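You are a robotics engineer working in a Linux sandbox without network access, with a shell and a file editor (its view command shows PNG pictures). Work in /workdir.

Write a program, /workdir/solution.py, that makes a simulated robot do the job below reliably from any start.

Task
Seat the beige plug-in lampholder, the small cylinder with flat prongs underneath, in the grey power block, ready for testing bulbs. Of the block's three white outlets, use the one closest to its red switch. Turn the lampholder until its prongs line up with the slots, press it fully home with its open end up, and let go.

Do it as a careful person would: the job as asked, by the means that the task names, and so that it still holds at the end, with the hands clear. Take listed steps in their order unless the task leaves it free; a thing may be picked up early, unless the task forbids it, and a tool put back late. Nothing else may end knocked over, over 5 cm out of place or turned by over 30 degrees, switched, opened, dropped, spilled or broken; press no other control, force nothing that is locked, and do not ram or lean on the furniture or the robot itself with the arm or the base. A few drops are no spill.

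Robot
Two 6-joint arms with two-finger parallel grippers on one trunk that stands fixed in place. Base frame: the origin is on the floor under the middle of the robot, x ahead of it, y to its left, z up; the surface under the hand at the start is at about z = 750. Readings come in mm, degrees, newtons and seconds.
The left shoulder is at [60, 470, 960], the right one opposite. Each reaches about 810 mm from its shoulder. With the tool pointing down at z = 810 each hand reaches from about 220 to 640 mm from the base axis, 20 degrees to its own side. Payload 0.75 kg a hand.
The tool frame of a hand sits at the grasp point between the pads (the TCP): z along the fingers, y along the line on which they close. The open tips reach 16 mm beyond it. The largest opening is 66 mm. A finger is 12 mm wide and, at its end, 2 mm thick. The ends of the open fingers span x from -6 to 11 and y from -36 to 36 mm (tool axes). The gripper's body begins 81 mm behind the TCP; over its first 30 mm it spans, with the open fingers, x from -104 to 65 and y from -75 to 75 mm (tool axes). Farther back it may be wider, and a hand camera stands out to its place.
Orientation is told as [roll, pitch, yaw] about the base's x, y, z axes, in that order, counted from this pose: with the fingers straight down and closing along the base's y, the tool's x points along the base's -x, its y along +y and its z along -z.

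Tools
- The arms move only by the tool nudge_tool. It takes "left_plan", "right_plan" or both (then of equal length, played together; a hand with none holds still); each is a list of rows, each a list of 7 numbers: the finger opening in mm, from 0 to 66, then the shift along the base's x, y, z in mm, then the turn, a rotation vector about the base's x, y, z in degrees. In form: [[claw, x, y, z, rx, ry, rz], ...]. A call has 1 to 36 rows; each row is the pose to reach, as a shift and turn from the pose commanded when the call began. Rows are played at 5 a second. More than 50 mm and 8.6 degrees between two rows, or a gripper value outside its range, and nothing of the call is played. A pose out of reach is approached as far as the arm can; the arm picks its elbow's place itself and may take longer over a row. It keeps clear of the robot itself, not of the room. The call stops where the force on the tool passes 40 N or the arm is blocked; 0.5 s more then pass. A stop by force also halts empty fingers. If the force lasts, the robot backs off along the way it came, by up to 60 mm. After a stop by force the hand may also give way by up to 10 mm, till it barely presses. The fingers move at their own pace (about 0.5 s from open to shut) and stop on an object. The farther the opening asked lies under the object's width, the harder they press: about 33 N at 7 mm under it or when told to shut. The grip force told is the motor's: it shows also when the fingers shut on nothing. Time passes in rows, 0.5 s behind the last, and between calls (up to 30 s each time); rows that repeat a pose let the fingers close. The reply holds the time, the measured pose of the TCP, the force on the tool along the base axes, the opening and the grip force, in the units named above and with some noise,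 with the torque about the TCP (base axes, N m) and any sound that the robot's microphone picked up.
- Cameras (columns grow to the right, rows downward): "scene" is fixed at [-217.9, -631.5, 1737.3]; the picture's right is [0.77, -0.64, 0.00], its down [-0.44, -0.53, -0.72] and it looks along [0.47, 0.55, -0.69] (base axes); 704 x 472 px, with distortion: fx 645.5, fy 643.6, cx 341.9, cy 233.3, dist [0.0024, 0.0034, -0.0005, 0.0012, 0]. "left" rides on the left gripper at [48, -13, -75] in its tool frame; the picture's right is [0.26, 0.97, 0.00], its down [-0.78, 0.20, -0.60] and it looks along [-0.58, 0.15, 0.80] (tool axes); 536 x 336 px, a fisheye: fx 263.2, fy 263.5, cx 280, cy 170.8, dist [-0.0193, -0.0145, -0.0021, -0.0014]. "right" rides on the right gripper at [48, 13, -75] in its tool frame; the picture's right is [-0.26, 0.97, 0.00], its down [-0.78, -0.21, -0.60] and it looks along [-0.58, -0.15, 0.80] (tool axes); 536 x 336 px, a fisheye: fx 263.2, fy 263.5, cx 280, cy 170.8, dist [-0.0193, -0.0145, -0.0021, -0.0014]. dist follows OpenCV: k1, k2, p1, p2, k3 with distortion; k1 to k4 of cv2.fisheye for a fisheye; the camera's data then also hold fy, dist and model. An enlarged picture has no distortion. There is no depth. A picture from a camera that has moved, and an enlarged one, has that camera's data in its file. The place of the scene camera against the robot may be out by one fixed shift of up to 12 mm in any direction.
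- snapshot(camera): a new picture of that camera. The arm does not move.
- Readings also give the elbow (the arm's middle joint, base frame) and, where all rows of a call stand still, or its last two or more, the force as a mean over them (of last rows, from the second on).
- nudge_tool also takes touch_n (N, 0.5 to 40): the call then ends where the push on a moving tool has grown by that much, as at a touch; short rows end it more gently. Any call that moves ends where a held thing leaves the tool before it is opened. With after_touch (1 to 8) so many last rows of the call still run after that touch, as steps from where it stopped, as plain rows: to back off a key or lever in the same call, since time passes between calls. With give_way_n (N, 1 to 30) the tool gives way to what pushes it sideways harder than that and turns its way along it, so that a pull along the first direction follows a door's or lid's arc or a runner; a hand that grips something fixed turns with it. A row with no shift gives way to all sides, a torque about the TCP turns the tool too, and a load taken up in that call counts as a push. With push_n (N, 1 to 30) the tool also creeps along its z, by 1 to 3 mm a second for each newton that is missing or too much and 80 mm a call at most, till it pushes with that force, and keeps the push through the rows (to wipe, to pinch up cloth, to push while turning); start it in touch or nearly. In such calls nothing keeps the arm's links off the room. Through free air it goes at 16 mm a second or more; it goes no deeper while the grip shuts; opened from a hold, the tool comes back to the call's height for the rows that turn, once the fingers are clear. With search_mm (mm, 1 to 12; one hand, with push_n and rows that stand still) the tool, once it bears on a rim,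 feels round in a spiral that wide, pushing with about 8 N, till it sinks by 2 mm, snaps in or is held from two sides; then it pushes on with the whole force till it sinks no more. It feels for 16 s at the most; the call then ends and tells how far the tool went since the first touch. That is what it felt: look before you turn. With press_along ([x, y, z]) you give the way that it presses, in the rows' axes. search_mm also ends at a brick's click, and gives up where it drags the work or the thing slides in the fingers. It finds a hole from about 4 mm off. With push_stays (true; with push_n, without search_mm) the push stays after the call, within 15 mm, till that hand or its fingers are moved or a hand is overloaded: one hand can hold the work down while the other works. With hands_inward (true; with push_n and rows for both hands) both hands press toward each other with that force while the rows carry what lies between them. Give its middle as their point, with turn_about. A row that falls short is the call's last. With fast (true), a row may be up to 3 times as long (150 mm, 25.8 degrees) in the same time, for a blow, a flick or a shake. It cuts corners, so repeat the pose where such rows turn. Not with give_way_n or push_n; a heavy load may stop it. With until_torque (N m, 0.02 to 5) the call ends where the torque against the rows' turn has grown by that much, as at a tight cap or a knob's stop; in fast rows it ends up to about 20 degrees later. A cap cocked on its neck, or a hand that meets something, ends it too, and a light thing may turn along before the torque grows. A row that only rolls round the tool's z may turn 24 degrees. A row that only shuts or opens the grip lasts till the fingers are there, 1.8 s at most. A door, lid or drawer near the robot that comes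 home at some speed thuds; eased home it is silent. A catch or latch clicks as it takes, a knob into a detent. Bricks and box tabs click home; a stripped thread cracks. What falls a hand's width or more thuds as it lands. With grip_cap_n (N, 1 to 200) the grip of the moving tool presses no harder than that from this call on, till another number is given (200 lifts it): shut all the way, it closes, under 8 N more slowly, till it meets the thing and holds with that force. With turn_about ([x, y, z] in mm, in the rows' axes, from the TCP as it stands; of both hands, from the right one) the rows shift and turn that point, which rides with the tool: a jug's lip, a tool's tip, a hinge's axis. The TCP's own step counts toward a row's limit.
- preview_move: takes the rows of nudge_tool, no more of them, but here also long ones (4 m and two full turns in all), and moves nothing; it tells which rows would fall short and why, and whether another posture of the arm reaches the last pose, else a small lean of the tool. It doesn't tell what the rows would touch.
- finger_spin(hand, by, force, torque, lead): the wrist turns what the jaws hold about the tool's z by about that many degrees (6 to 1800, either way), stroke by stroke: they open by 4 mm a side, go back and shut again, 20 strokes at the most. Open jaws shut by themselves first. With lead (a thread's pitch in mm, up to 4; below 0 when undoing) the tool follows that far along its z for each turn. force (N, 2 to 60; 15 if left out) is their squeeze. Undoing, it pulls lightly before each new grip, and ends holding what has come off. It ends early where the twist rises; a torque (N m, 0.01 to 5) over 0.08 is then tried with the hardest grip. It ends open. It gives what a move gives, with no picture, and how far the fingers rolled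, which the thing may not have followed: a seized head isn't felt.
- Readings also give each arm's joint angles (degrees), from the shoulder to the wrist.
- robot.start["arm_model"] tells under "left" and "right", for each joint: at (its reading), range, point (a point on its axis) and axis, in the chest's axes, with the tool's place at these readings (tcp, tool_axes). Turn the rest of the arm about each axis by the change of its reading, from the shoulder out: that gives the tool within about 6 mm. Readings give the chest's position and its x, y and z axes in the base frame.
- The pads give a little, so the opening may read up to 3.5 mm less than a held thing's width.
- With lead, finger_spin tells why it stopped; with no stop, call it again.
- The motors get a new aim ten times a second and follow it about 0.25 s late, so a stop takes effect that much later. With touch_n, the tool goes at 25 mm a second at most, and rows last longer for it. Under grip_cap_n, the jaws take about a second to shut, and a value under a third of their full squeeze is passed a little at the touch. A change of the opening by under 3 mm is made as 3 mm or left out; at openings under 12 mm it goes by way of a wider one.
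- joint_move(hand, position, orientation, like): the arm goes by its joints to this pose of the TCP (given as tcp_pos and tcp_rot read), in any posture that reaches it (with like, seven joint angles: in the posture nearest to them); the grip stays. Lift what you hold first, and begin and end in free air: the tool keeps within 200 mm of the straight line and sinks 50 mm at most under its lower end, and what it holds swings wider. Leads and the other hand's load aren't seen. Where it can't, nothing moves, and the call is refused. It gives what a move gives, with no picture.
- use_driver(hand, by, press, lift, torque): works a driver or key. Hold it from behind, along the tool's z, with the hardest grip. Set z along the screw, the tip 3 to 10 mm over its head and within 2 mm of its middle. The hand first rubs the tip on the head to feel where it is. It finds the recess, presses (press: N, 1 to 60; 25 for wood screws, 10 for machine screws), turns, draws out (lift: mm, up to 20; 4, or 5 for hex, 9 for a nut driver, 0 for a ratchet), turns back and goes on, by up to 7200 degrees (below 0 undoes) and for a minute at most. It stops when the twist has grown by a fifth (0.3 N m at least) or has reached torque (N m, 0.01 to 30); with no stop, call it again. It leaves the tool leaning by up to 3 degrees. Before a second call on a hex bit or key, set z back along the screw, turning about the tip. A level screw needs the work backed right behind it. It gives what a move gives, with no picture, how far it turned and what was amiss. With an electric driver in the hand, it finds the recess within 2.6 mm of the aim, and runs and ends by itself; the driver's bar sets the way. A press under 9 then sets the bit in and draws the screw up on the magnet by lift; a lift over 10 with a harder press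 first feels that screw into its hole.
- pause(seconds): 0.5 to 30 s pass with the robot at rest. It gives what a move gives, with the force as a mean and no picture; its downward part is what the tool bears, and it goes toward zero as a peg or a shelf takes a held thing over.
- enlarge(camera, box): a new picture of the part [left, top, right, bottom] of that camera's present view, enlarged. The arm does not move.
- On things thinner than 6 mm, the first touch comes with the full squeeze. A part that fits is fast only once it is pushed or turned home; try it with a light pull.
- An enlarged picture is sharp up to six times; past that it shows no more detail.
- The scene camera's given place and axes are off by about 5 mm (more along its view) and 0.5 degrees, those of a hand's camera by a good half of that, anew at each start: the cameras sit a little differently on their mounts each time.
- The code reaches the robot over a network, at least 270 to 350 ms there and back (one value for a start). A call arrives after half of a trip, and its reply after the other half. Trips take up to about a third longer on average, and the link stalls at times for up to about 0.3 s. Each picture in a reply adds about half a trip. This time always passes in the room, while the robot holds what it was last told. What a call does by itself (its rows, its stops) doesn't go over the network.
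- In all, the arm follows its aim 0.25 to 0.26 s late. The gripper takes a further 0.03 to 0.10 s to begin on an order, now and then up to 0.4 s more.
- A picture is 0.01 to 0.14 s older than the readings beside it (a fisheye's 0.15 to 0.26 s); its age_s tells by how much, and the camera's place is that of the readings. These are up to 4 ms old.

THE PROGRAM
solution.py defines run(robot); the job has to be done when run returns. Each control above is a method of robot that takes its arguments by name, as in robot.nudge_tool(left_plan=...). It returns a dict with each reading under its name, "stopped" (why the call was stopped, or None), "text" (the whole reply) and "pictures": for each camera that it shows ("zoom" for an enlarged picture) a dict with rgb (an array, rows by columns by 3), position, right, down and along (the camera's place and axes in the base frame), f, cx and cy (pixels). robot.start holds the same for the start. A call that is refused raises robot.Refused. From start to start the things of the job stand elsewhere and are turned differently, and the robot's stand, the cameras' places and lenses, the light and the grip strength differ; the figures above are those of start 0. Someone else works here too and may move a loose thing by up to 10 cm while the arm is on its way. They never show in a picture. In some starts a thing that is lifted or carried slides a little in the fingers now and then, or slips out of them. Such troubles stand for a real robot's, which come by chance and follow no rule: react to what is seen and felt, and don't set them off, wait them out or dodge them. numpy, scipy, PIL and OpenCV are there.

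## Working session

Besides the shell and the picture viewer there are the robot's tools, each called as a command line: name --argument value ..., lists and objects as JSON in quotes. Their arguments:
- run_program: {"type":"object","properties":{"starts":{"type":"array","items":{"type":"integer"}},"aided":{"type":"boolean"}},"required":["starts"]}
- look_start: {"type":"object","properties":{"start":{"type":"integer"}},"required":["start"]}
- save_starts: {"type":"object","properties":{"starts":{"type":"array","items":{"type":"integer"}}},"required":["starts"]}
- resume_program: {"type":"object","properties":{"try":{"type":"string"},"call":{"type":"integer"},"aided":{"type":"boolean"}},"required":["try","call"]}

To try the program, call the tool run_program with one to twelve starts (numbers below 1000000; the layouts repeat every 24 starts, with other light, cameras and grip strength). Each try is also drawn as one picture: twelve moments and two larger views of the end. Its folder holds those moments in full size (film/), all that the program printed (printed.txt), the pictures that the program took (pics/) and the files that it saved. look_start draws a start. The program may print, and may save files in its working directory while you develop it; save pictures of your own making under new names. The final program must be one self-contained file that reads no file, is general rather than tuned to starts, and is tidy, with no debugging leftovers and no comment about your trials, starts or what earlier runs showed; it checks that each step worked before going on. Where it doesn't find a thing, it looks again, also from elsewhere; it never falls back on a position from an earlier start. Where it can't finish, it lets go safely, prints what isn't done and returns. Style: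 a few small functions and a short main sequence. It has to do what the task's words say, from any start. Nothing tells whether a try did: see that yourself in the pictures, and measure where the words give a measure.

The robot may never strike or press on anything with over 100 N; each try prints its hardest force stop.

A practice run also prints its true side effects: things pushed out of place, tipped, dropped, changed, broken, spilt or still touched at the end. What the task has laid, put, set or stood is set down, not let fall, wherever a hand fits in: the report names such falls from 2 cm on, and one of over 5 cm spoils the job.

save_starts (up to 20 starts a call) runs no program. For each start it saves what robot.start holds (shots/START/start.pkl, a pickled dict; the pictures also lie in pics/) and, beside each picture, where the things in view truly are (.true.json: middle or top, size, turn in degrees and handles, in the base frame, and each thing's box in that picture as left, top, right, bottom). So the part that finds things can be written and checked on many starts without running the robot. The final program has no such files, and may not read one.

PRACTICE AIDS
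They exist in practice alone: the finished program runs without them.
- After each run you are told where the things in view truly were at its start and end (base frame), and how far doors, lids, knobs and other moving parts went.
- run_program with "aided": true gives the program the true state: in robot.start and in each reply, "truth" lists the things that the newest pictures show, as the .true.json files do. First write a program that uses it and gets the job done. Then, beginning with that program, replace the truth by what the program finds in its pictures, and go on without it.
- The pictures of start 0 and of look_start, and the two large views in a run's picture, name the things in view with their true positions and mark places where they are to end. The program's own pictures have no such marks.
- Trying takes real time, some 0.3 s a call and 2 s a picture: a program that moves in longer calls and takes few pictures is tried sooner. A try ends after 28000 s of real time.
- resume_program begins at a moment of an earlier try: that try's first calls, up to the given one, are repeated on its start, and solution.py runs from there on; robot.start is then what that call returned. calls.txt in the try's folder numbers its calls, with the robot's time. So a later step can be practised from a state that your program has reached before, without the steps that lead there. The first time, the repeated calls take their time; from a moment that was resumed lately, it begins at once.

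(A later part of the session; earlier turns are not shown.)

```bash
cd /workdir && wc -l src/*.py && cat src/a_geom.py src/b_vision.py src/c_lamp.py
```

```text
   82 src/a_geom.py
  107 src/b_vision.py
   79 src/c_lamp.py
   71 src/d_block.py
  175 src/e_arm.py
   77 src/f_plan.py
  303 src/g_task.py
  894 total
"""Seat the plug-in lampholder in the outlet next to the power block's red switch.

The hand takes the lampholder from the side with leaning fingers, so that its own
camera sees prongs and slots in one picture.  The arm's readings are a few degrees
out, so every fine move is measured in that camera.  Poses are 4 x 4 matrices (mm).
"""
import contextlib
import itertools

import cv2
import numpy as np
from scipy.spatial.transform import Rotation

TABLE_Z = 750.0
# Lampholder: origin in the middle of its underside, z to the open end, prongs apart along y.
RADIUS, HEIGHT, PRONG_LENGTH, PRONG_GAP = 17.5, 40.0, 16.5, 6.35
# Block: origin on the face of the outlet to be used, z up, y away from the switch.
FACE_Z = TABLE_Z + 40.0
OUTLETS_Y = (0.0, 50.0, 100.0)
SWITCH, RESET = np.array([0.0, -97.0, 8.0]), np.array([-10.0, -39.0, 4.0])


# ---------------------------------------------------------------- geometry

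def pose(shift=(0, 0, 0), turn=(0, 0, 0)):
    """The pose with this position and rotation vector (degrees)."""
    T = np.eye(4)
    T[:3, :3] = Rotation.from_rotvec(np.asarray(turn, float), degrees=True).as_matrix()
    T[:3, 3] = shift
    return T


def place(T, points):
    return np.asarray(points, float) @ T[:3, :3].T + T[:3, 3]


def difference(a, b):
    """Shift and rotation vector, in base axes, that lead from pose a to pose b."""
    turn = Rotation.from_matrix(b[:3, :3] @ a[:3, :3].T).as_rotvec(degrees=True)
    return np.r_[b[:3, 3] - a[:3, 3], turn]


def moved(T, step):
    """Pose T after a shift and a turn about its own origin, both in base axes."""
    return pose(T[:3, 3] + step[:3], step[3:]) @ pose(-T[:3, 3]) @ T


DOWN = pose(turn=(0, 180, 0))
inv, norm = np.linalg.inv, np.linalg.norm


def leaning(position, azimuth, lean):
    """Tool pose whose fingers point down and, by lean degrees, toward the azimuth."""
    return pose(position, (0, 0, azimuth)) @ pose(turn=(0, -lean, 0)) @ DOWN


def ring(radius, z=0.0, count=48):
    a = np.linspace(0, 2 * np.pi, count, endpoint=False)
    return np.c_[radius * np.cos(a), radius * np.sin(a), np.full(count, z)]


def corners(low, high):
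    return np.array(list(itertools.product(*zip(low, high))), float)


def rounded_square(half_x, half_y, radius):
    arc = ring(radius, count=16) @ pose(turn=(0, 0, 11.25))[:3, :3].T
    return arc + np.sign(arc) * (half_x - radius, half_y - radius, 0)


def project(pic, points):
    """Pixels of base-frame points in a picture."""
    x, y, z = np.moveaxis((points - np.asarray(pic["position"]))
                          @ np.array([pic["right"], pic["down"], pic["along"]]).T, -1, 0)
    if pic.get("model") == "fisheye":
        r = np.hypot(x, y) + 1e-9
        angle = np.minimum(np.arctan2(r, z), 1.4)
        scale = angle * np.polyval([*pic["dist"][::-1], 1], angle ** 2) / r
    else:
        scale = 1 / np.maximum(z, 1e-3)
    return np.stack([pic["cx"] + pic["f"] * x * scale,
                     pic["cy"] + pic.get("fy", pic["f"]) * y * scale], -1)


# ---------------------------------------------------------------- pictures

BODY = np.vstack([ring(RADIUS - 0.5), ring(RADIUS, 0.5), ring(RADIUS, HEIGHT - 1), ring(RADIUS - 1, HEIGHT)])
PRONGS = [corners((-3.1, y - 0.6, -PRONG_LENGTH), (3.1, y + 0.6, 0)) for y in (-PRONG_GAP, PRONG_GAP)]
MOUTH = ring(14, HEIGHT)
PLATE = rounded_square(18, 18, 6)
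HOLES = [ring(2.5, count=12) + (-11.5, 0, 0)] + [
    rounded_square(3.95, 1.2, 0.1) + (0, y, 0) for y in (-PRONG_GAP, PRONG_GAP)]


def colour_cast(pic):
    """Gains that make the mostly grey room look grey in this camera."""
    rgb = pic["rgb"].reshape(-1, 3).astype(np.float32)
    rgb = rgb[(rgb.min(1) > 20) & (rgb.max(1) < 245)]
    return np.median(rgb[:, 1:2] / rgb, 0)


def balanced(pic, cast, blur):
    rgb = pic["rgb"].astype(np.float32)
    rgb = np.where(rgb.min(2, keepdims=True) > 245, rgb, rgb * cast)
    return cv2.GaussianBlur(rgb, (0, 0), blur)


def tints(rgb):
    """Redness and yellowness of each pixel, whatever its brightness."""
    log = np.log(rgb + 8)
    return log[..., 0] - log[..., 1], log[..., 1] - log[..., 2]


def ramp(value, low, high):
    return np.clip((value - low) / (high - low), 0, 1)


def beige(rgb):
    """How beige each pixel is.  Glare next to beige counts too; the yellows of brass and plastic do not."""
    red, yellow = tints(rgb)
    tint = ramp(yellow, 0.04, 0.10) * ramp(yellow, 0.6, 0.4) * ramp(red - yellow, 0.15, 0.05)
    return np.maximum(tint, ramp(rgb.max(2), 230, 245) * ramp(cv2.blur(tint, (41, 41)), 0.1, 0.25))


def sample(image, pixels):
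    """Values at these pixels; NaN outside the picture."""
    return cv2.remap(image, pixels.astype(np.float32), None, cv2.INTER_LINEAR,
                     borderMode=cv2.BORDER_CONSTANT, borderValue=(np.nan,) * 3)


def hull(pic, T, points):
    """The points of a convex shape at pose T that form its outline in the picture."""
    pixels = project(pic, place(T, points)).astype(np.float32)
    return points[cv2.convexHull(pixels, clockwise=True, returnPoints=False)[:, 0]]


def cover(pic, T, *shapes, grow=0):
    """Mask of the pixels that convex shapes at pose T cover."""
    mask = np.zeros(pic["rgb"].shape[:2], np.uint8)
    for points in shapes:
        pixels = project(pic, place(T, hull(pic, T, points))).clip(-1e4, 1e4)
        cv2.fillConvexPoly(mask, np.round(pixels * 8).astype(np.int32), 1, shift=3)
    return cv2.dilate(mask, None, iterations=grow) > 0


def along(polygon, spacing=1.0):
    """Evenly spaced points on a closed polygon, and its direction at each."""
    closed = np.vstack([polygon, polygon[:1]])
    length = np.r_[0, np.cumsum(norm(np.diff(closed, axis=0), axis=1))]
    marks = np.arange(spacing / 2, length[-1], spacing)
    points, ahead = (np.stack([np.interp(marks + d, length, c) for c in closed.T], 1) for d in (0, 0.05))
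    return points, ahead - points


def fit_edges(pic, image, outline, start, reaches, leeway):
    """Move a pose until its outline lies on edges: of colour, or where a grey image falls outward.

    outline(T) gives points and directions in the thing's own frame, reaches how far (pixels)
    edges are sought in each round, leeway how far (mm, degrees) the pose may be from start.
    Returns the pose and how many outline points lie on an edge, of how many in view.
    """
    T, stiffness = start, np.diag(1 / np.square(np.asarray(leeway, float)))
    for reach in reaches:
        points, directions = outline(T)
        pixels = project(pic, place(T, points))
        tangent = project(pic, place(T, points + directions)) - pixels
        normal = tangent[:, ::-1] * (-1, 1) / (norm(tangent, axis=1, keepdims=True) + 1e-9)
        offsets = np.linspace(-reach, reach, 41)
        profile = sample(image, pixels[:, None] + normal[:, None] * offsets[:, None])
        fall = np.nan_to_num(profile[:, :-4] - profile[:, 4:])
        if image.ndim == 3:
            fall, profile = norm(fall, axis=2), profile[..., 0]
        best = (fall * (1 - 0.5 * (offsets[2:-2] / reach) ** 2)).argmax(1)
        visible = np.isfinite(profile[:, 16:25]).all(1)
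        if visible.sum() < 20:
            return start, 0, 0
        strength = fall[np.arange(len(best)), best] * visible
        trust = ramp(strength / (np.percentile(strength[visible], 75) + 1e-6), 0.1, 0.3)
        gap = offsets[2:-2][best]
        slopes = np.stack([((project(pic, place(moved(T, step), points)) - pixels) * normal).sum(1) * 10
                           for step in 0.1 * np.eye(6)], 1)
        step, spread = np.zeros(6), reach / 2
        for _ in range(5):
            weight = trust / (1 + ((gap - slopes @ step) / spread) ** 2) ** 2 / reach ** 2
            step = np.linalg.solve(slopes.T * weight @ slopes + stiffness,
                                   slopes.T * weight @ gap + stiffness @ difference(T, start))
            spread = max(0.7 * spread, 1.0)
        T = moved(T, step)
    return T, int((trust * (abs(gap - slopes @ step) < 1.5)).sum()), int(visible.sum())


# ---------------------------------------------------------------- seeing the lampholder

MIDDLE = (0, 0, HEIGHT / 2)
TIPS = pose((0, 0, -PRONG_LENGTH))
END_FOR_END = pose((0, 0, HEIGHT), (180, 0, 0))


def edge_colours(rgb):
    """Brightness and tints, scaled so that an edge in any of them counts alike."""
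    red, yellow = tints(rgb)
    return np.dstack([np.log(rgb[..., 1] + 8), 2 * red, 4 * np.minimum(yellow, 0.25)])


def fit_body(pic, rgb, start, leeway, rough):
    """Fit the body's outline; returns its pose and how well (0 to 1) edges and colour suit it."""
    def outline(T):
        return along(hull(pic, T, BODY))
    colour = beige(rgb)
    size = pic["f"] * RADIUS / norm(place(start, MIDDLE) - pic["position"])
    if rough:
        reaches = size * np.array([0.7, 0.6, 0.5, 0.35, 0.25, 0.15])
        start = fit_edges(pic, cv2.blur(colour, (7, 7)), outline, start, reaches, leeway)[0]
    T, found, visible = fit_edges(pic, edge_colours(rgb), outline, start, (10, 7, 5, 4, 4), leeway)
    inside = cover(pic, T, BODY)
    return T, found / (visible + 20) * colour[inside].sum() / (inside.sum() + 1)


def fit_prongs(pic, rgb, T):
    """Turn the pose about its axis to where the prongs cover brass; returns it and that area (mm²)."""
    red, yellow = tints(rgb)
    on_body = cover(pic, T, BODY)
    brass = np.where(on_body, ramp(red + yellow, 0.4, 0.8), ramp(red + yellow, 0.05, 0.45)) - 0.5
    if place(inv(T), pic["position"])[2] > 0:
        brass[on_body] = 0
    turns = np.arange(0, 180, 2)
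    scores = np.array([brass[cover(pic, T @ pose(turn=(0, 0, a)), *PRONGS)].sum() for a in turns])
    scores = sum(np.roll(scores, k) for k in (-1, 0, 1)) / 3
    pixel = norm(T[:3, 3] - pic["position"]) / pic["f"]
    return T @ pose(turn=(0, 0, turns[scores.argmax()])), 2 * scores.max() * pixel ** 2


def fit_whole(pic, rgb, start):
    """Refine a pose on the outlines of body and prongs together."""
    def outline(T):
        parts = [along(hull(pic, T, BODY))]
        if place(inv(T), pic["position"])[2] > HEIGHT + 5:
            parts.append(along(MOUTH, 1.5))
        for prong, other in (PRONGS, PRONGS[::-1]):
            points, directions = along(hull(pic, T, prong), 0.3)
            free = sample(cover(pic, T, BODY, other, grow=3).astype(np.float32), project(pic, place(T, points))[None])[0] == 0
            parts.append((points[free], directions[free]))
        return map(np.vstack, zip(*parts))
    return fit_edges(pic, edge_colours(rgb), outline, start, (5, 4, 3, 3), (3, 3, 3, 4, 4, 4))[0]


def ray(pic, pixel):
    """Unit vector through a pixel of an enlarged picture."""
    d = ((pixel[0] - pic["cx"]) * np.asarray(pic["right"]) + (pixel[1] - pic["cy"]) * np.asarray(pic["down"])
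         + pic["f"] * np.asarray(pic["along"]))
    return d / norm(d)


def see_resting(pic, cast, near, reach):
    """Pose of the lampholder standing or lying within reach (mm) of a point, and how well body and prongs fit."""
    rgb = balanced(pic, cast, 1.2)
    distance = norm(near - pic["position"])
    possible = cover(pic, pose(near), np.vstack([ring(reach, -35), ring(reach, 35)]))
    blob = cv2.GaussianBlur(beige(rgb) * possible, (0, 0), 0.5 * pic["f"] * RADIUS / distance,
                            borderType=cv2.BORDER_CONSTANT)
    centre = pic["position"] + distance * ray(pic, cv2.minMaxLoc(blob)[3])
    turns = [(0, 0, 0)] + [90 * d for d in ring(1, count=12)[:6]]
    fits = [fit_body(pic, rgb, pose(centre, t) @ pose(np.negative(MIDDLE)), (60, 60, 60, 3, 3, 20), True)
            for t in turns]
    T, quality = max(((T, quality * (abs(T[2, 3] - near[2]) < 90)) for T, quality in fits), key=lambda fit: fit[1])
    ends = [T] if T[2, 2] > 0.7 else [T, T @ END_FOR_END]
    T, prongs = max((fit_prongs(pic, rgb, end) for end in ends), key=lambda fit: fit[1])
    return T, quality, prongs
```

```bash
cd /workdir && cat src/d_block.py src/e_arm.py
```

```text
# ---------------------------------------------------------------- seeing the block

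def grid(half, step, middle=(0, 0)):
    """Points of a level square; columns run along x, rows along y."""
    marks = np.arange(-half, half + 1, step, dtype=np.float32)
    x, y = np.meshgrid(marks + middle[0], marks + middle[1])
    return np.dstack([x, y, 0 * x])


def contrast(brightness):
    """How much brighter each place is than its surroundings; 0 where it is unknown (NaN)."""
    known = np.isfinite(brightness).astype(np.float32)
    values = np.nan_to_num(brightness)
    around = cv2.blur(values, (13, 13)) / (cv2.blur(known, (13, 13)) + 1e-6)
    return np.clip((values - around) / 0.2, -1, 1) * known


def block_pattern():
    """The block's top from above, 2 mm a pixel: white outlets, red switch, yellow button."""
    x, y, _ = np.moveaxis(grid(126, 2)[:, 50:-50], 2, 0)
    plates = sum((abs(x) < 18) & (abs(y - middle) < 18) for middle in OUTLETS_Y).astype(np.float32)
    red = (abs(x - SWITCH[0]) < 10) & (abs(y - SWITCH[1]) < 15)
    yellow = (abs(x - RESET[0]) < 8) & (abs(y - RESET[1]) < 8)
    return np.dstack([contrast(plates), 3 * red, 8 * yellow]).astype(np.float32)


def block_marks(rgb):
    red, yellow = tints(rgb)
    return np.dstack([ramp(red - yellow, 0.2, 0.5), ramp(yellow - red, 0.15, 0.4)])


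def match_block(pic, rgb, frames, reach):
    """A few distinct block poses, within reach (mm) of these frames, that suit its pattern best."""
    brightness, marks, pattern = np.log(rgb[..., 1] + 8), block_marks(rgb), block_pattern()
    points = grid(reach + 126, 2)[:, 50:-50]
    matches = []
    for frame in frames:
        face, above = (project(pic, place(frame, points + (0, 0, z))) for z in (0, 5))
        view = np.dstack([contrast(sample(brightness, face)), np.nan_to_num(sample(marks, above))])
        _, score, _, spot = cv2.minMaxLoc(cv2.matchTemplate(view, pattern, cv2.TM_CCORR))
        matches.append((score, frame @ pose((2 * spot[0] - reach, 2 * spot[1] - reach, 0))))
    distinct = []
    for _, T in sorted(matches, key=lambda match: -match[0]):
        if all(norm(project(pic, T[:3, 3]) - project(pic, other[:3, 3])) > 6 for other in distinct):
            distinct.append(T)
    return distinct[:5]


def fit_block(pic, rgb, start, leeway, reaches_mm):
    """Fit the outlets' edges; returns the pose and the length of edge (mm) that was found."""
    def outline(polygons):
        parts = [along(polygon + (0, y, 0)) for y in OUTLETS_Y for polygon in polygons]
        return lambda T: map(np.vstack, zip(*parts))
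    brightness = np.log(rgb[..., 1] + 8)
    scale = pic["f"] / norm(start[:3, 3] - pic["position"])
    T = fit_edges(pic, brightness, outline([PLATE]), start, scale * np.array(reaches_mm), leeway)[0]
    return fit_edges(pic, brightness, outline([PLATE] + [hole[::-1] for hole in HOLES]), T, (5, 4, 3, 3), leeway)[:2]


def see_block(pic, rgb, frames, reach):
    """The block's pose, or None.  The red switch, or the yellow button before it, must show in its place."""
    marks, best = block_marks(rgb), (0, None)
    for start in match_block(pic, rgb, frames, reach):
        T, edges = fit_block(pic, rgb, start, (30, 30, 30, 4, 4, 6), (8, 6, 4, 3, 2))
        shown = sum(np.nan_to_num(sample(marks, project(pic, place(T, grid(5, 1) + spot))))[..., k].mean() > 0.4
                    for k, spot in enumerate((SWITCH, RESET)))
        if shown and edges + 150 * shown > max(best[0], 380):
            best = edges + 150 * shown, T
    return best[1]


# ---------------------------------------------------------------- arms

OPEN, AJAR, SHUT = 66.0, 49.0, 0.0
# How far (degrees) each joint's aim has to lead it, turning backward and forward.
LEADS = np.array([(-0.2, -2.4, 0, -0.75, -0.25, -0.3, -0.3), (0.2, -0.2, 0, 0.15, 0.3, 0.2, 0.3)])
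STIFFNESS = np.array([43, 265, np.inf, 227, 45, 37, 20])    # of the joints, N m per radian


class Setback(Exception):
    """A step did not work out and has to be begun anew."""


class Arm:
    """One arm with its gripper and camera.  It keeps track of the pose last commanded,
    and of the lampholder's pose in the hand (held)."""

    def __init__(self, robot, name):
        self.robot, self.name, self.side = robot, name, 1 if name == "left" else -1
        model = robot.start["arm_model"][name]
        _, shoulder, _, elbow, _, wrist, _ = np.array(model["point"])
        self.shoulder = shoulder + robot.start["chest position"]
        self.links = norm(elbow - shoulder), norm(wrist - elbow), norm(model["tcp"] - wrist)
        self.bend = np.degrees(np.arccos((elbow - shoulder)[2] / self.links[0])) - model["at"][1]
        self.sign = np.sign(model["axis"][0][2])
        self.limits = np.array(model["range"], float)
        self.read(robot.start)
        self.command, self.claw, self.held, self.leads = self.pose, OPEN, None, LEADS.copy()
        first = robot.start["pictures"][name]
        self.cast = colour_cast(first)
        self.lens = {key: first[key] for key in ("f", "fy", "cx", "cy", "dist", "model")}
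        self.mount = inv(self.pose) @ camera_pose(first)
        self.picture_size = np.array(first["rgb"].shape[1::-1])

    def read(self, reply):
        turn = Rotation.from_euler("xyz", reply[self.name + "_tcp_rot"], degrees=True)
        self.pose = pose(reply[self.name + "_tcp_pos"], turn.as_rotvec(degrees=True)) @ DOWN
        self.joints = np.array(reply[self.name + "_joint angles"])
        self.width, self.heard = reply[self.name + "_width"], str(reply.get("heard"))

    def tool_pose(self, q):
        upper, fore, hand = self.links
        return (pose(self.shoulder, (0, 0, self.sign * q[0])) @ pose(turn=(0, q[1] + self.bend, 0))
                @ pose((0, 0, upper), (0, q[3] - self.bend - 90, 0)) @ pose((fore, 0, 0), (self.sign * q[4], 0, 0))
                @ pose(turn=(0, q[5], 0)) @ pose((hand, 0, 0), (self.sign * q[6], 0, 0)) @ pose(turn=(0, 90, 0)))

    def postures(self, T):
        """Both sets of joint angles for a tool pose, each with its margin (degrees) to trouble."""
        upper, fore, hand = self.links
        wrist = T[:3, 3] - hand * T[:3, 2] - self.shoulder
        span = min(norm(wrist), upper + fore - 0.1)
        swing = np.degrees(np.arctan2(wrist[1], wrist[0]))
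        rise = np.arcsin(wrist[2] / norm(wrist)) + np.arccos((upper ** 2 + span ** 2 - fore ** 2) / (2 * upper * span))
        lift = 90 - np.degrees(rise) - self.bend
        elbow = 180 - np.degrees(np.arccos((upper ** 2 + fore ** 2 - span ** 2) / (2 * upper * fore))) + self.bend
        forearm = pose(turn=(0, 0, swing)) @ pose(turn=(0, lift + elbow - 90, 0))
        m = (forearm.T @ T @ pose(turn=(0, -90, 0)))[:3, :3]
        result = []
        for flip in (1, -1):
            roll, pitch, spin = np.degrees([np.arctan2(flip * m[1, 0], -flip * m[2, 0]), flip * np.arccos(m[0, 0]),
                                            np.arctan2(flip * m[0, 1], flip * m[0, 2])])
            q = np.array([self.sign * swing, lift, 0, elbow, self.sign * roll, pitch, self.sign * spin])
            room = np.delete(np.minimum(q - self.limits[:, 0], self.limits[:, 1] - q), 2).min()
            result.append((q, min(room - 4, abs(pitch) - 8, (upper + fore - norm(wrist)) / 2 - 4)))
        return result

    def margin(self, *poses):
        """Margin of the better wrist posture along these tool poses."""
        return np.min([[margin for _, margin in self.postures(T)] for T in poses], 0).max()

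    def posture(self, goal, *later):
        """Joint angles for a pose: near the present ones, and fit for the later poses too."""
        margins = np.min([[margin for _, margin in self.postures(T)] for T in (goal, *later)], 0)
        costs = [(abs(q - self.joints).max() - 20 * min(margin, 15), q)
                 for (q, _), margin in zip(self.postures(goal), margins)]
        return min(costs, key=lambda cost: cost[0])[1]

    def joint_move(self, q):
        goal = self.tool_pose(q)
        angles = Rotation.from_matrix((goal @ DOWN)[:3, :3]).as_euler("xyz", degrees=True)
        self.follow(goal, self.robot.joint_move(hand=self.name, position=goal[:3, 3].tolist(),
                                                orientation=angles.tolist(), like=q.tolist()))

    def travel(self, goal, *later):
        """Swing to a pose by the joints; in stages, where the hand would dip or the whole swing is refused."""
        end = self.posture(goal, *later)
        floor = min(self.pose[2, 3], goal[2, 3])
        if min(self.tool_pose(q)[2, 3] for q in np.linspace(self.joints, end, 12)) > floor - 20:
            with contextlib.suppress(self.robot.Refused):
                return self.joint_move(end)
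        for q in np.linspace(self.joints, end, int(abs(end - self.joints).max() / 40) + 2)[1:-1]:
            while self.tool_pose(q)[2, 3] < floor + 10:
                q[1] -= 1
            self.joint_move(q)
        self.joint_move(end)

    def follow(self, command, reply, may_stop=False):
        """Take in the reply to a move; returns whether it was stopped."""
        self.read(reply)
        self.command = self.pose if reply["stopped"] else command
        if reply["stopped"] and not may_stop:
            raise Setback(reply["stopped"])
        return bool(reply["stopped"])

    def play(self, poses, may_stop=False, **options):
        """Command these tool poses, one a row."""
        rows = [[self.claw, *difference(self.command, T).tolist()] for T in poses]
        return self.follow(poses[-1], self.robot.nudge_tool(**{self.name + "_plan": rows}, **options), may_stop)

    def nudge(self, step=np.zeros(6), row_mm=15, rest=1, **options):
        """Shift and turn the commanded pose along a straight line."""
        count = int(np.clip(np.ceil(max(norm(step[:3]) / row_mm, norm(step[3:]) / 5)), 1, 36 - rest))
        return self.play([moved(self.command, step * min(k / count, 1)) for k in range(1, count + rest + 1)], **options)

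    def grip(self, claw, held=None):
        self.claw, self.held = claw, held
        self.nudge(rest=3)

    def angles(self, T):
        return min((q for q, _ in self.postures(T)), key=lambda q: norm(q - self.joints))

    def reach(self, goal, tolerance=3.0, tries=3):
        """Move to a pose, leading each joint by what its friction and sag take away."""
        for _ in range(tries):
            error = difference(self.pose, goal)
            if max(norm(error[:3]), norm(error[3:])) < tolerance:
                break
            before, wanted = self.angles(self.pose), self.angles(goal)
            ways = (wanted > before).astype(int), np.arange(7)
            lead = np.where(abs(wanted - before) > 0.12, self.leads[ways], self.angles(self.command) - before)
            self.nudge(difference(self.command, self.tool_pose(wanted + lead)))
            after = self.angles(self.pose)
            short = np.clip(wanted + lead - after - self.leads[ways], -0.6, 0.6)
            self.leads[ways] += 0.4 * short * (abs(wanted - before) > 0.12)

    def deflection(self, q, point, force):
        """How far (degrees) the soft joints give way when a point in the tool's frame exerts a force."""
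        levers = [place(self.tool_pose(q + dq), point) - place(self.tool_pose(q), point) for dq in np.eye(7)]
        return np.degrees(np.degrees(levers) @ force / 1000 / STIFFNESS)

    def glide(self, stops, may_stop=False):
        """Pass through stops (tool pose, force that the prongs exert, rows to get there) in one call."""
        before, aim = self.angles(self.pose), self.angles(self.command)
        lead, poses = self.leads.mean(0), []
        for goal, force, rows in stops:
            wanted = self.angles(goal)
            lead = np.where(abs(wanted - before) > 0.05, self.leads[(wanted > before).astype(int), np.arange(7)], lead)
            lead[1] = self.leads[1, 1]      # the shoulder always bears down
            following = wanted + lead + self.deflection(wanted, (self.held @ TIPS)[:3, 3], force)
            poses += [self.tool_pose(q) for q in np.linspace(aim, following, rows + 1)[1:]]
            before, aim = wanted, following
        self.play(poses + poses[-1:], may_stop)

    def view(self):
        """The camera's present place and lens, for working out where things will show."""
        T = self.pose @ self.mount
        return dict(self.lens, right=T[:3, 0], down=T[:3, 1], along=T[:3, 2], position=T[:3, 3])

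    def snapshot(self):
        return self.robot.snapshot(camera=self.name)["pictures"][self.name]

    def enlarge(self, point, half_mm):
        """An enlarged picture of what lies within half_mm of a point."""
        view = self.view()
        half = int(np.clip(view["f"] * half_mm / norm(point - view["position"]), 45, self.picture_size.min() // 2))
        middle = np.clip(project(view, point), half, self.picture_size - half).astype(int)
        box = np.r_[middle - half, middle + half].tolist()
        return self.robot.enlarge(camera=self.name, box=box)["pictures"]["zoom"]


def camera_pose(pic):
    T = pose(pic["position"])
    T[:3, :3] = np.transpose([pic["right"], pic["down"], pic["along"]])
    return T
```

```bash
cd /workdir && cat src/f_plan.py src/g_task.py
```

```text
# ---------------------------------------------------------------- choosing the grasp

GRIP_HEIGHT, GRIP_SHORT = 28.0, 4.0     # the TCP lies this far up the body and short of its axis
APPROACH = ((85, 55), (50, 22), (22, 8), (0, 0))    # mm back from the grasp and up along the body
FINGERTIPS = corners((-6, -AJAR / 2 - 3, 16), (11, AJAR / 2 + 3, 16))
GRIPPER = np.vstack([corners((-25, -50, -55), (36, 50, -50)), corners((-30, -70, -111), (30, 70, -75)),
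                     corners((65, -22, -92), (65, 22, -72)), corners((-104, -24, -120), (-104, 24, -81)),
                     corners((-40, -40, -200), (40, 40, -200))])
STAND = np.array([(-500, -1000, 0), (185, 1000, TABLE_Z + 85)])
BLOCK = np.array([[(-31, -200, -40), (31, 135, 0)], [(-18, -190, 0), (18, -30, 12)]])


def raised(T, height):
    return pose((0, 0, height)) @ T


def box_distance(points, box):
    outside = np.maximum(box[0] - points, points - box[1])
    return (norm(np.maximum(outside, 0), axis=1) + np.minimum(outside.max(1), 0)).min()


def clearance(tool, block):
    """Room (mm) that the gripper has to spare toward table, block and the robot's stand."""
    body, tips = place(tool, GRIPPER), place(tool, FINGERTIPS)
    return min(body[:, 2].min() - TABLE_Z - 12, 4 * (tips[:, 2].min() - TABLE_Z + 2),
               box_distance(np.vstack([body, tips]), STAND) - 8,
               *(box_distance(place(inv(block), body), box) for box in BLOCK),
               *(box_distance(place(inv(block), tips), box) + 8 for box in BLOCK))


def ease(arm, poses, block):
    """How comfortably an arm passes these tool poses; under 0 it can't."""
    room = min(clearance(T, block) for T in poses)
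    return min(room, arm.margin(*poses)) if room > 0 else room


def way_in(seat, held):
    """Tool poses from the first look at the block down to the seated lampholder."""
    tool = seat @ inv(held)
    ahead = tool[:3, 2] * (1, 1, 0) / norm(tool[:2, 2])
    shifts = (-50 * ahead + (-45, 0, 51), -20 * ahead + (0, 0, 31), (0, 0, 22), (0, 0, 0))
    return [pose(shift) @ tool for shift in shifts]


def seating(arm, held, block):
    """The ease of plugging in what is held so, and which way round (a turn about the axis)."""
    return max(((ease(arm, way_in(block @ turn, held), block), turn)
                for turn in (pose(), pose(turn=(0, 0, 180)))), key=lambda option: option[0])


def choose_grasp(arms, lamp, block, prongs_seen):
    """An arm and its way to the grasp (in the lampholder's frame), if possible one fit for plugging in."""
    options = []
    for end, azimuth, lean in itertools.product((pose(), END_FOR_END), range(0, 360, 5), (53, 47, 60, 70, 90)):
        way = [end @ pose(turn=(0, 0, azimuth)) @ leaning((-GRIP_SHORT - back, 0, GRIP_HEIGHT + up), 0, lean)
               for back, up in APPROACH]
        if (lamp @ way[-1])[2, 2] > -0.3 or clearance(lamp @ way[-1], block) < 0:
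            continue
        for arm in arms:
            take = ease(arm, [lamp @ T for T in way], block)
            if take > 0:
                seat = seating(arm, inv(way[-1]), block)[0] if prongs_seen else take
                merit = min(take, seat, 20) + 0.05 * (take + seat) + 100 if seat > 2 else min(take, 20)
                options.append((merit - 0.4 * abs(lean - 53), arm, way))
    if not options:
        raise Setback("no arm can reach the lampholder")
    return max(options, key=lambda option: option[0])[1:]


def resting_place(arm, held, block):
    """The tool pose that lays what is held before the block, prongs ahead, where a good grasp is easy."""
    spot = (STAND[1, 0] + block[0, 3]) / 2 - 15, 0, TABLE_Z + RADIUS
    options = [pose(spot, (0, 0, azimuth)) @ pose(turn=(0, -90, 0)) @ pose(np.negative(MIDDLE), (0, 0, roll))
               @ inv(held) for azimuth in (0, 20, -20, 40, -40) for roll in range(0, 360, 10)]
    return max(options, key=lambda T: min(ease(arm, [raised(T, 60), T], block), 12))


# ---------------------------------------------------------------- looking around

SAFE_Z = TABLE_Z + 165
WORK_AREA = grid(300, 2, (420, 0)) + (0, 0, TABLE_Z + 25)
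# Which arm looks from where: TCP x and y, azimuth and lean of the fingers.
LOOKOUTS = ((1, 330, -80, 15, -15), (0, 330, 110, -15, -15), (1, 280, -170, 30, -25), (0, 280, 190, -30, -25),
            (1, 400, -180, 40, -5), (0, 400, 180, -40, -5))


def back_off(arm):
    """Bring the hand up into free air; an empty one first draws back along its fingers."""
    if arm.pose[2, 3] < SAFE_Z - 20:
        if arm.held is None:
            arm.nudge(np.r_[-30 * arm.pose[:3, 2] + (0, 0, 25), 0, 0, 0])
            arm.claw = OPEN
        arm.nudge(np.r_[0, 0, max(SAFE_Z - arm.pose[2, 3], 0), 0, 0, 0], row_mm=25)


def park(arm):
    home = leaning((350, 330 * arm.side, 1030), -20 * arm.side, 0)
    if norm(difference(arm.pose, home)) > 25:
        back_off(arm)
        arm.travel(home)


def swing(arms, arm, goal, *later):
    """Bring one hand through free air to above a pose, with the other one out of its way."""
    back_off(arm)
    park(arms[arm is arms[0]])
    arm.travel(raised(goal, max(SAFE_Z - goal[2, 3], 0)), goal, *later)


def lookouts(arms):
    """Yield an arm and its picture from one high viewpoint after another."""
    for index, x, y, azimuth, lean in LOOKOUTS:
        swing(arms, arms[index], leaning((x, y, 1010), azimuth, lean))
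        yield arms[index], arms[index].snapshot()


def level(T, height):
    """A pose as it must truly be if it rests on something level: axis upright or flat."""
    axis = T[:3, 2] * ((0, 0, 1) if T[2, 2] > 0.7 else (1, 1, 0))
    turn = Rotation.align_vectors([axis], [T[:3, 2]])[0].as_rotvec(degrees=True)
    return moved(T, np.r_[0, 0, height - T[2, 3], turn])


def resting(lamp, block):
    """The lampholder's pose as it must truly be on the table or on the block."""
    over_block = box_distance(place(inv(block) @ lamp, [MIDDLE]) * (1, 1, 0), BLOCK[0]) <= 0
    return level(lamp, (FACE_Z if over_block else TABLE_Z) + (PRONG_LENGTH if lamp[2, 2] > 0.7 else RADIUS))


def find_block(arms):
    frames = [pose((480, 0, FACE_Z), (0, 0, turn)) for turn in range(0, 360, 6)]
    for arm, pic in lookouts(arms):
        block = see_block(pic, balanced(pic, arm.cast, 0.8), frames, 200)
        if block is not None:
            return level(block, FACE_Z)
    raise Setback("the power block is nowhere to be seen")


def beige_spots(pic, cast):
    """Places over the table that show a lampholder's worth of beige, the likeliest first."""
    score = cv2.blur(np.nan_to_num(sample(beige(balanced(pic, cast, 1)), project(pic, WORK_AREA))), (15, 15))
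    for _ in range(2):
        _, best, _, (column, row) = cv2.minMaxLoc(score)
        if best > 0.4:
            yield WORK_AREA[row, column]
        cv2.circle(score, (column, row), 30, 0, -1)


def find_lampholder(arms):
    """The lampholder's pose, and whether its prongs showed."""
    for arm, pic in lookouts(arms):
        for spot in beige_spots(pic, arm.cast):
            lamp, quality, prongs = see_resting(arm.enlarge(spot, 55), arm.cast, spot, 55)
            if quality > 0.5:
                return lamp, lamp[2, 2] < 0.7 and prongs > 10
    raise Setback("the lampholder is nowhere to be seen")


# ---------------------------------------------------------------- taking the lampholder

def look_again(arm, lamp, reach):
    """The lampholder as it shows now within reach (mm) of its last pose."""
    middle = place(lamp, MIDDLE)
    seen, quality, _ = see_resting(arm.enlarge(middle, reach), arm.cast, middle, reach)
    if quality < 0.4:
        raise Setback("the lampholder is no longer where it was")
    return seen


def spin_between(a, b):
    """Turn (degrees, within +-90) about the axis of pose a that brings its prongs to those of pose b."""
    x, y, _ = a[:3, :3].T @ b[:3, 0]
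    return (np.degrees(np.arctan2(y, x)) + 90) % 180 - 90


def close_in(arm, lamp, way):
    """Follow a way toward the lampholder, looking at each stop.

    Returns the last sight of it, and that pose without any turn about its axis (None if it has moved)."""
    for tool in way:
        arm.reach(lamp @ tool)
        far = norm(tool[:2, 3]) > 70
        seen = look_again(arm, look_again(arm, lamp, 110) if far else lamp, 50)
        if seen[:3, 2] @ lamp[:3, 2] < 0.85 or not far and norm(seen[:3, 3] - lamp[:3, 3]) > 20:
            return seen, None
        turn = Rotation.align_vectors([seen[:3, 2]], [lamp[:3, 2]])[0].as_rotvec(degrees=True)
        lamp = moved(lamp, np.r_[seen[:3, 3] - lamp[:3, 3], turn])
    return seen, lamp


def see_held(arm):
    """Measure anew how the lampholder sits in the hand; returns the picture."""
    start = arm.pose @ arm.held
    pic = arm.enlarge(start[:3, 3], 45)
    rgb = balanced(pic, arm.cast, 1.2)
    lamp, quality = max((fit_body(pic, rgb, start, (8, 8, 8, 10, 10, 10), rough) for rough in (False, True)),
                        key=lambda fit: fit[1])
    if quality < 0.3 or arm.width < 25:
        raise Setback("the lampholder does not show in the hand")
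    lamp = lamp @ pose(turn=(0, 0, spin_between(lamp, fit_prongs(pic, rgb, lamp)[0])))
    arm.held = inv(arm.pose) @ fit_whole(pic, rgb, lamp)
    return pic


def take(arms, block):
    """Find and lift the lampholder; returns the arm that has it."""
    seen, prongs_seen = find_lampholder(arms)
    for _ in range(5):
        lamp = resting(seen, block)
        arm, way = choose_grasp(arms, lamp, block, prongs_seen)
        swing(arms, arm, *(lamp @ tool for tool in way))
        seen, lamp = close_in(arm, lamp, way[:2])
        if lamp is not None and prongs_seen and abs(spin_between(lamp, seen)) < 15:
            arm.claw = OPEN if lamp[2, 2] > 0.7 else AJAR
            seen, lamp = close_in(arm, lamp, way[2:])
            if lamp is not None:
                arm.reach(lamp @ way[-1], 2)
                arm.grip(SHUT, inv(arm.pose) @ seen)
                arm.nudge(np.r_[0, 0, 70.0, 0, 0, 0])
                see_held(arm)
                return arm
        prongs_seen = True
    raise Setback("the lampholder keeps eluding the hand")


def lay_down(arms, arm, block):
    """Lay the lampholder on the table, to be taken anew."""
    tool = resting_place(arm, arm.held, block)
    swing(arms, arm, raised(tool, 45), tool)
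    arm.reach(raised(tool, 45))
    if not arm.nudge(np.r_[0, 0, -100.0, 0, 0, 0], row_mm=4, may_stop=True, touch_n=4):
        raise Setback("the table was not felt")
    arm.grip(AJAR)
    back_off(arm)


# ---------------------------------------------------------------- plugging in

def around(arm, pic, lamp):
    """A picture with the lampholder blanked out."""
    rgb = balanced(pic, arm.cast, 0.8)
    rgb[cover(pic, lamp, BODY, *PRONGS, grow=4)] = np.nan
    return rgb


def refit_block(arm, pic, lamp, block):
    return fit_block(pic, around(arm, pic, lamp), block, (5, 5, 5, 1, 1, 1), (4, 3, 2, 1))[0]


def see_both(arm, block):
    """Measure the held lampholder and the block in one close picture; returns the block's pose."""
    pic = see_held(arm)
    return refit_block(arm, pic, arm.pose @ arm.held, block)


def carry_to_outlet(arms, arm, block):
    """Make sure of the outlet from the posture for plugging in; returns the block as seen from there."""
    way = way_in(block, arm.held)
    swing(arms, arm, *way)
    for view in (way[0], raised(way[0], 30)):
        arm.reach(view)
        see_held(arm)
        pic = arm.snapshot()
        tilts = itertools.product(range(-6, 7, 3), range(-6, 7, 3), (-6, 0, 6))
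        frames = [pose(pic["position"], tilt) @ pose(np.negative(pic["position"])) @ block for tilt in tilts]
        seen = see_block(pic, around(arm, pic, arm.pose @ arm.held), frames, 50)
        if seen is not None:
            arm.reach(way_in(seen, arm.held)[1])
            return see_both(arm, seen)
    raise Setback("the outlet is not where it was expected")


def tips_at(arm, block, position, tilt=0):
    """The tool pose that puts the prongs' tips at a position over the outlet, tilted along the slots."""
    return block @ pose(position, (0, tilt, 0)) @ inv(arm.held @ TIPS)


def depth(arm, block):
    """How far (mm) the prongs are in their slots."""
    return -(inv(block) @ arm.pose @ arm.held @ TIPS)[2, 3]


def slide_in(arm, block):
    """Slide the tilted prongs lightly across the slots, where their low corners catch, then along, where they drop in."""
    outward = np.r_[np.sign((block[:3, 3] - arm.shoulder) @ block[:3, :2]), 1]
    tilt = 6 * outward[0]
    for start, touch in ((-2, 0.8), (-3, 1.0), (-2, 1.3), (-1, 1.0), (-3, 1.6), (-2, 0.6)):
        for y, z in ((-8, 11), (-5, 4)):
            arm.reach(tips_at(arm, block, outward * (start, y, z), tilt), 1, 1)
            block = see_both(arm, block)
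        stops = (((start, -3, 0), (0, 0, -1), 4), ((start, 3, 0), (0, 0.5, -1), 10),
                 ((3, 0, 0), (0.7, 0.25, -1), 10), ((0, 0, -3), (0, 0, -3.5), 4))
        arm.glide([(tips_at(arm, block, outward * position, tilt), block[:3, :3] @ (outward * force) * touch, rows)
                   for position, force, rows in stops])
        held = arm.held
        block = see_both(arm, block)
        entered, arm.held = depth(arm, block) > 1.8, held      # half hidden prongs show their turn poorly
        if entered:
            return block
        arm.reach(raised(arm.pose, 15))
    raise Setback("the prongs do not find the slots")


def press_home(arm, block):
    """Set the lampholder upright and push ever harder until it snaps in; then push once more."""
    def push(force):
        goal = tips_at(arm, block, (0, 0, -min(depth(arm, block) + force / 2, PRONG_LENGTH)))
        arm.glide([(goal, -force * block[:3, 2], 5)], may_stop=True)
    for force in (3, 11, 17, 21, 24, 27, 30, 30):
        push(force)
        if "snap" in arm.heard or depth(arm, block) > PRONG_LENGTH + 2:
            break
    push(min(force, 24))


def let_go(arm):
    """Ease the push, open the fingers a little and draw them back."""
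    arm.glide([(arm.pose, np.zeros(3), 6)], may_stop=True)
    arm.grip(AJAR)
    arm.reach(moved(arm.pose, np.r_[-35 * arm.pose[:3, 2] + (0, 0, 12), 0, 0, 0]), tries=1)


def sits_flush(arm, block):
    """Whether the lampholder shows upright in the outlet, with no gap under it."""
    pic = arm.enlarge(place(block, MIDDLE), 50)
    lamp, quality = fit_body(pic, balanced(pic, arm.cast, 1.2), block, (5, 5, 5, 3, 3, 3), False)
    to_block = inv(refit_block(arm, pic, lamp, block))
    foot, eye = place(to_block, [lamp[:3, 3], pic["position"]])
    sight = foot - eye      # distance along the line of sight is the least certain: take it from the outlet
    gap = foot[2] - sight[2] * (foot[:2] @ sight[:2]) / (sight[:2] @ sight[:2])
    return quality > 0.3 and gap < 1.5 and (to_block @ lamp)[2, 2] > 0.99


def plug_in(arms, arm, block):
    """Returns whether the lampholder was seen to sit in the outlet after the hand had left it."""
    block = slide_in(arm, carry_to_outlet(arms, arm, block))
    for attempt in range(2):
        press_home(arm, block)
        grasp, held = arm.pose, arm.held
        let_go(arm)
        if sits_flush(arm, block):
            return True
        if attempt == 0:
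            arm.reach(grasp, 2)
            arm.grip(SHUT, held)
    return False


# ---------------------------------------------------------------- the job

def holder(arms):
    """The arm that still has the lampholder, if any; a hand that has lost it is opened."""
    for arm in arms:
        if arm.held is not None and arm.width < 25:
            arm.grip(OPEN)
    return next((arm for arm in arms if arm.held is not None), None)


def run(robot):
    arms = [Arm(robot, "left"), Arm(robot, "right")]
    block, outcome = None, "no grasp of it suited the outlet"
    for attempt in range(9):
        try:
            block = find_block(arms) if block is None else block
            arm = holder(arms) or take(arms, block)
            room, turn = seating(arm, arm.held, block)
            arm.held = arm.held @ turn
            if room <= 0 or attempt % 3 == 2:
                lay_down(arms, arm, block)
                continue
            flush = plug_in(arms, arm, block)
            back_off(arm)
            print("The lampholder is plugged in." if flush else "Not done: the lampholder may not be fully home.")
            return
        except (Setback, robot.Refused) as trouble:
            outcome = str(trouble)
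            print("Trying again:", outcome)
    print("Not done: the lampholder is not plugged in;", outcome)
```

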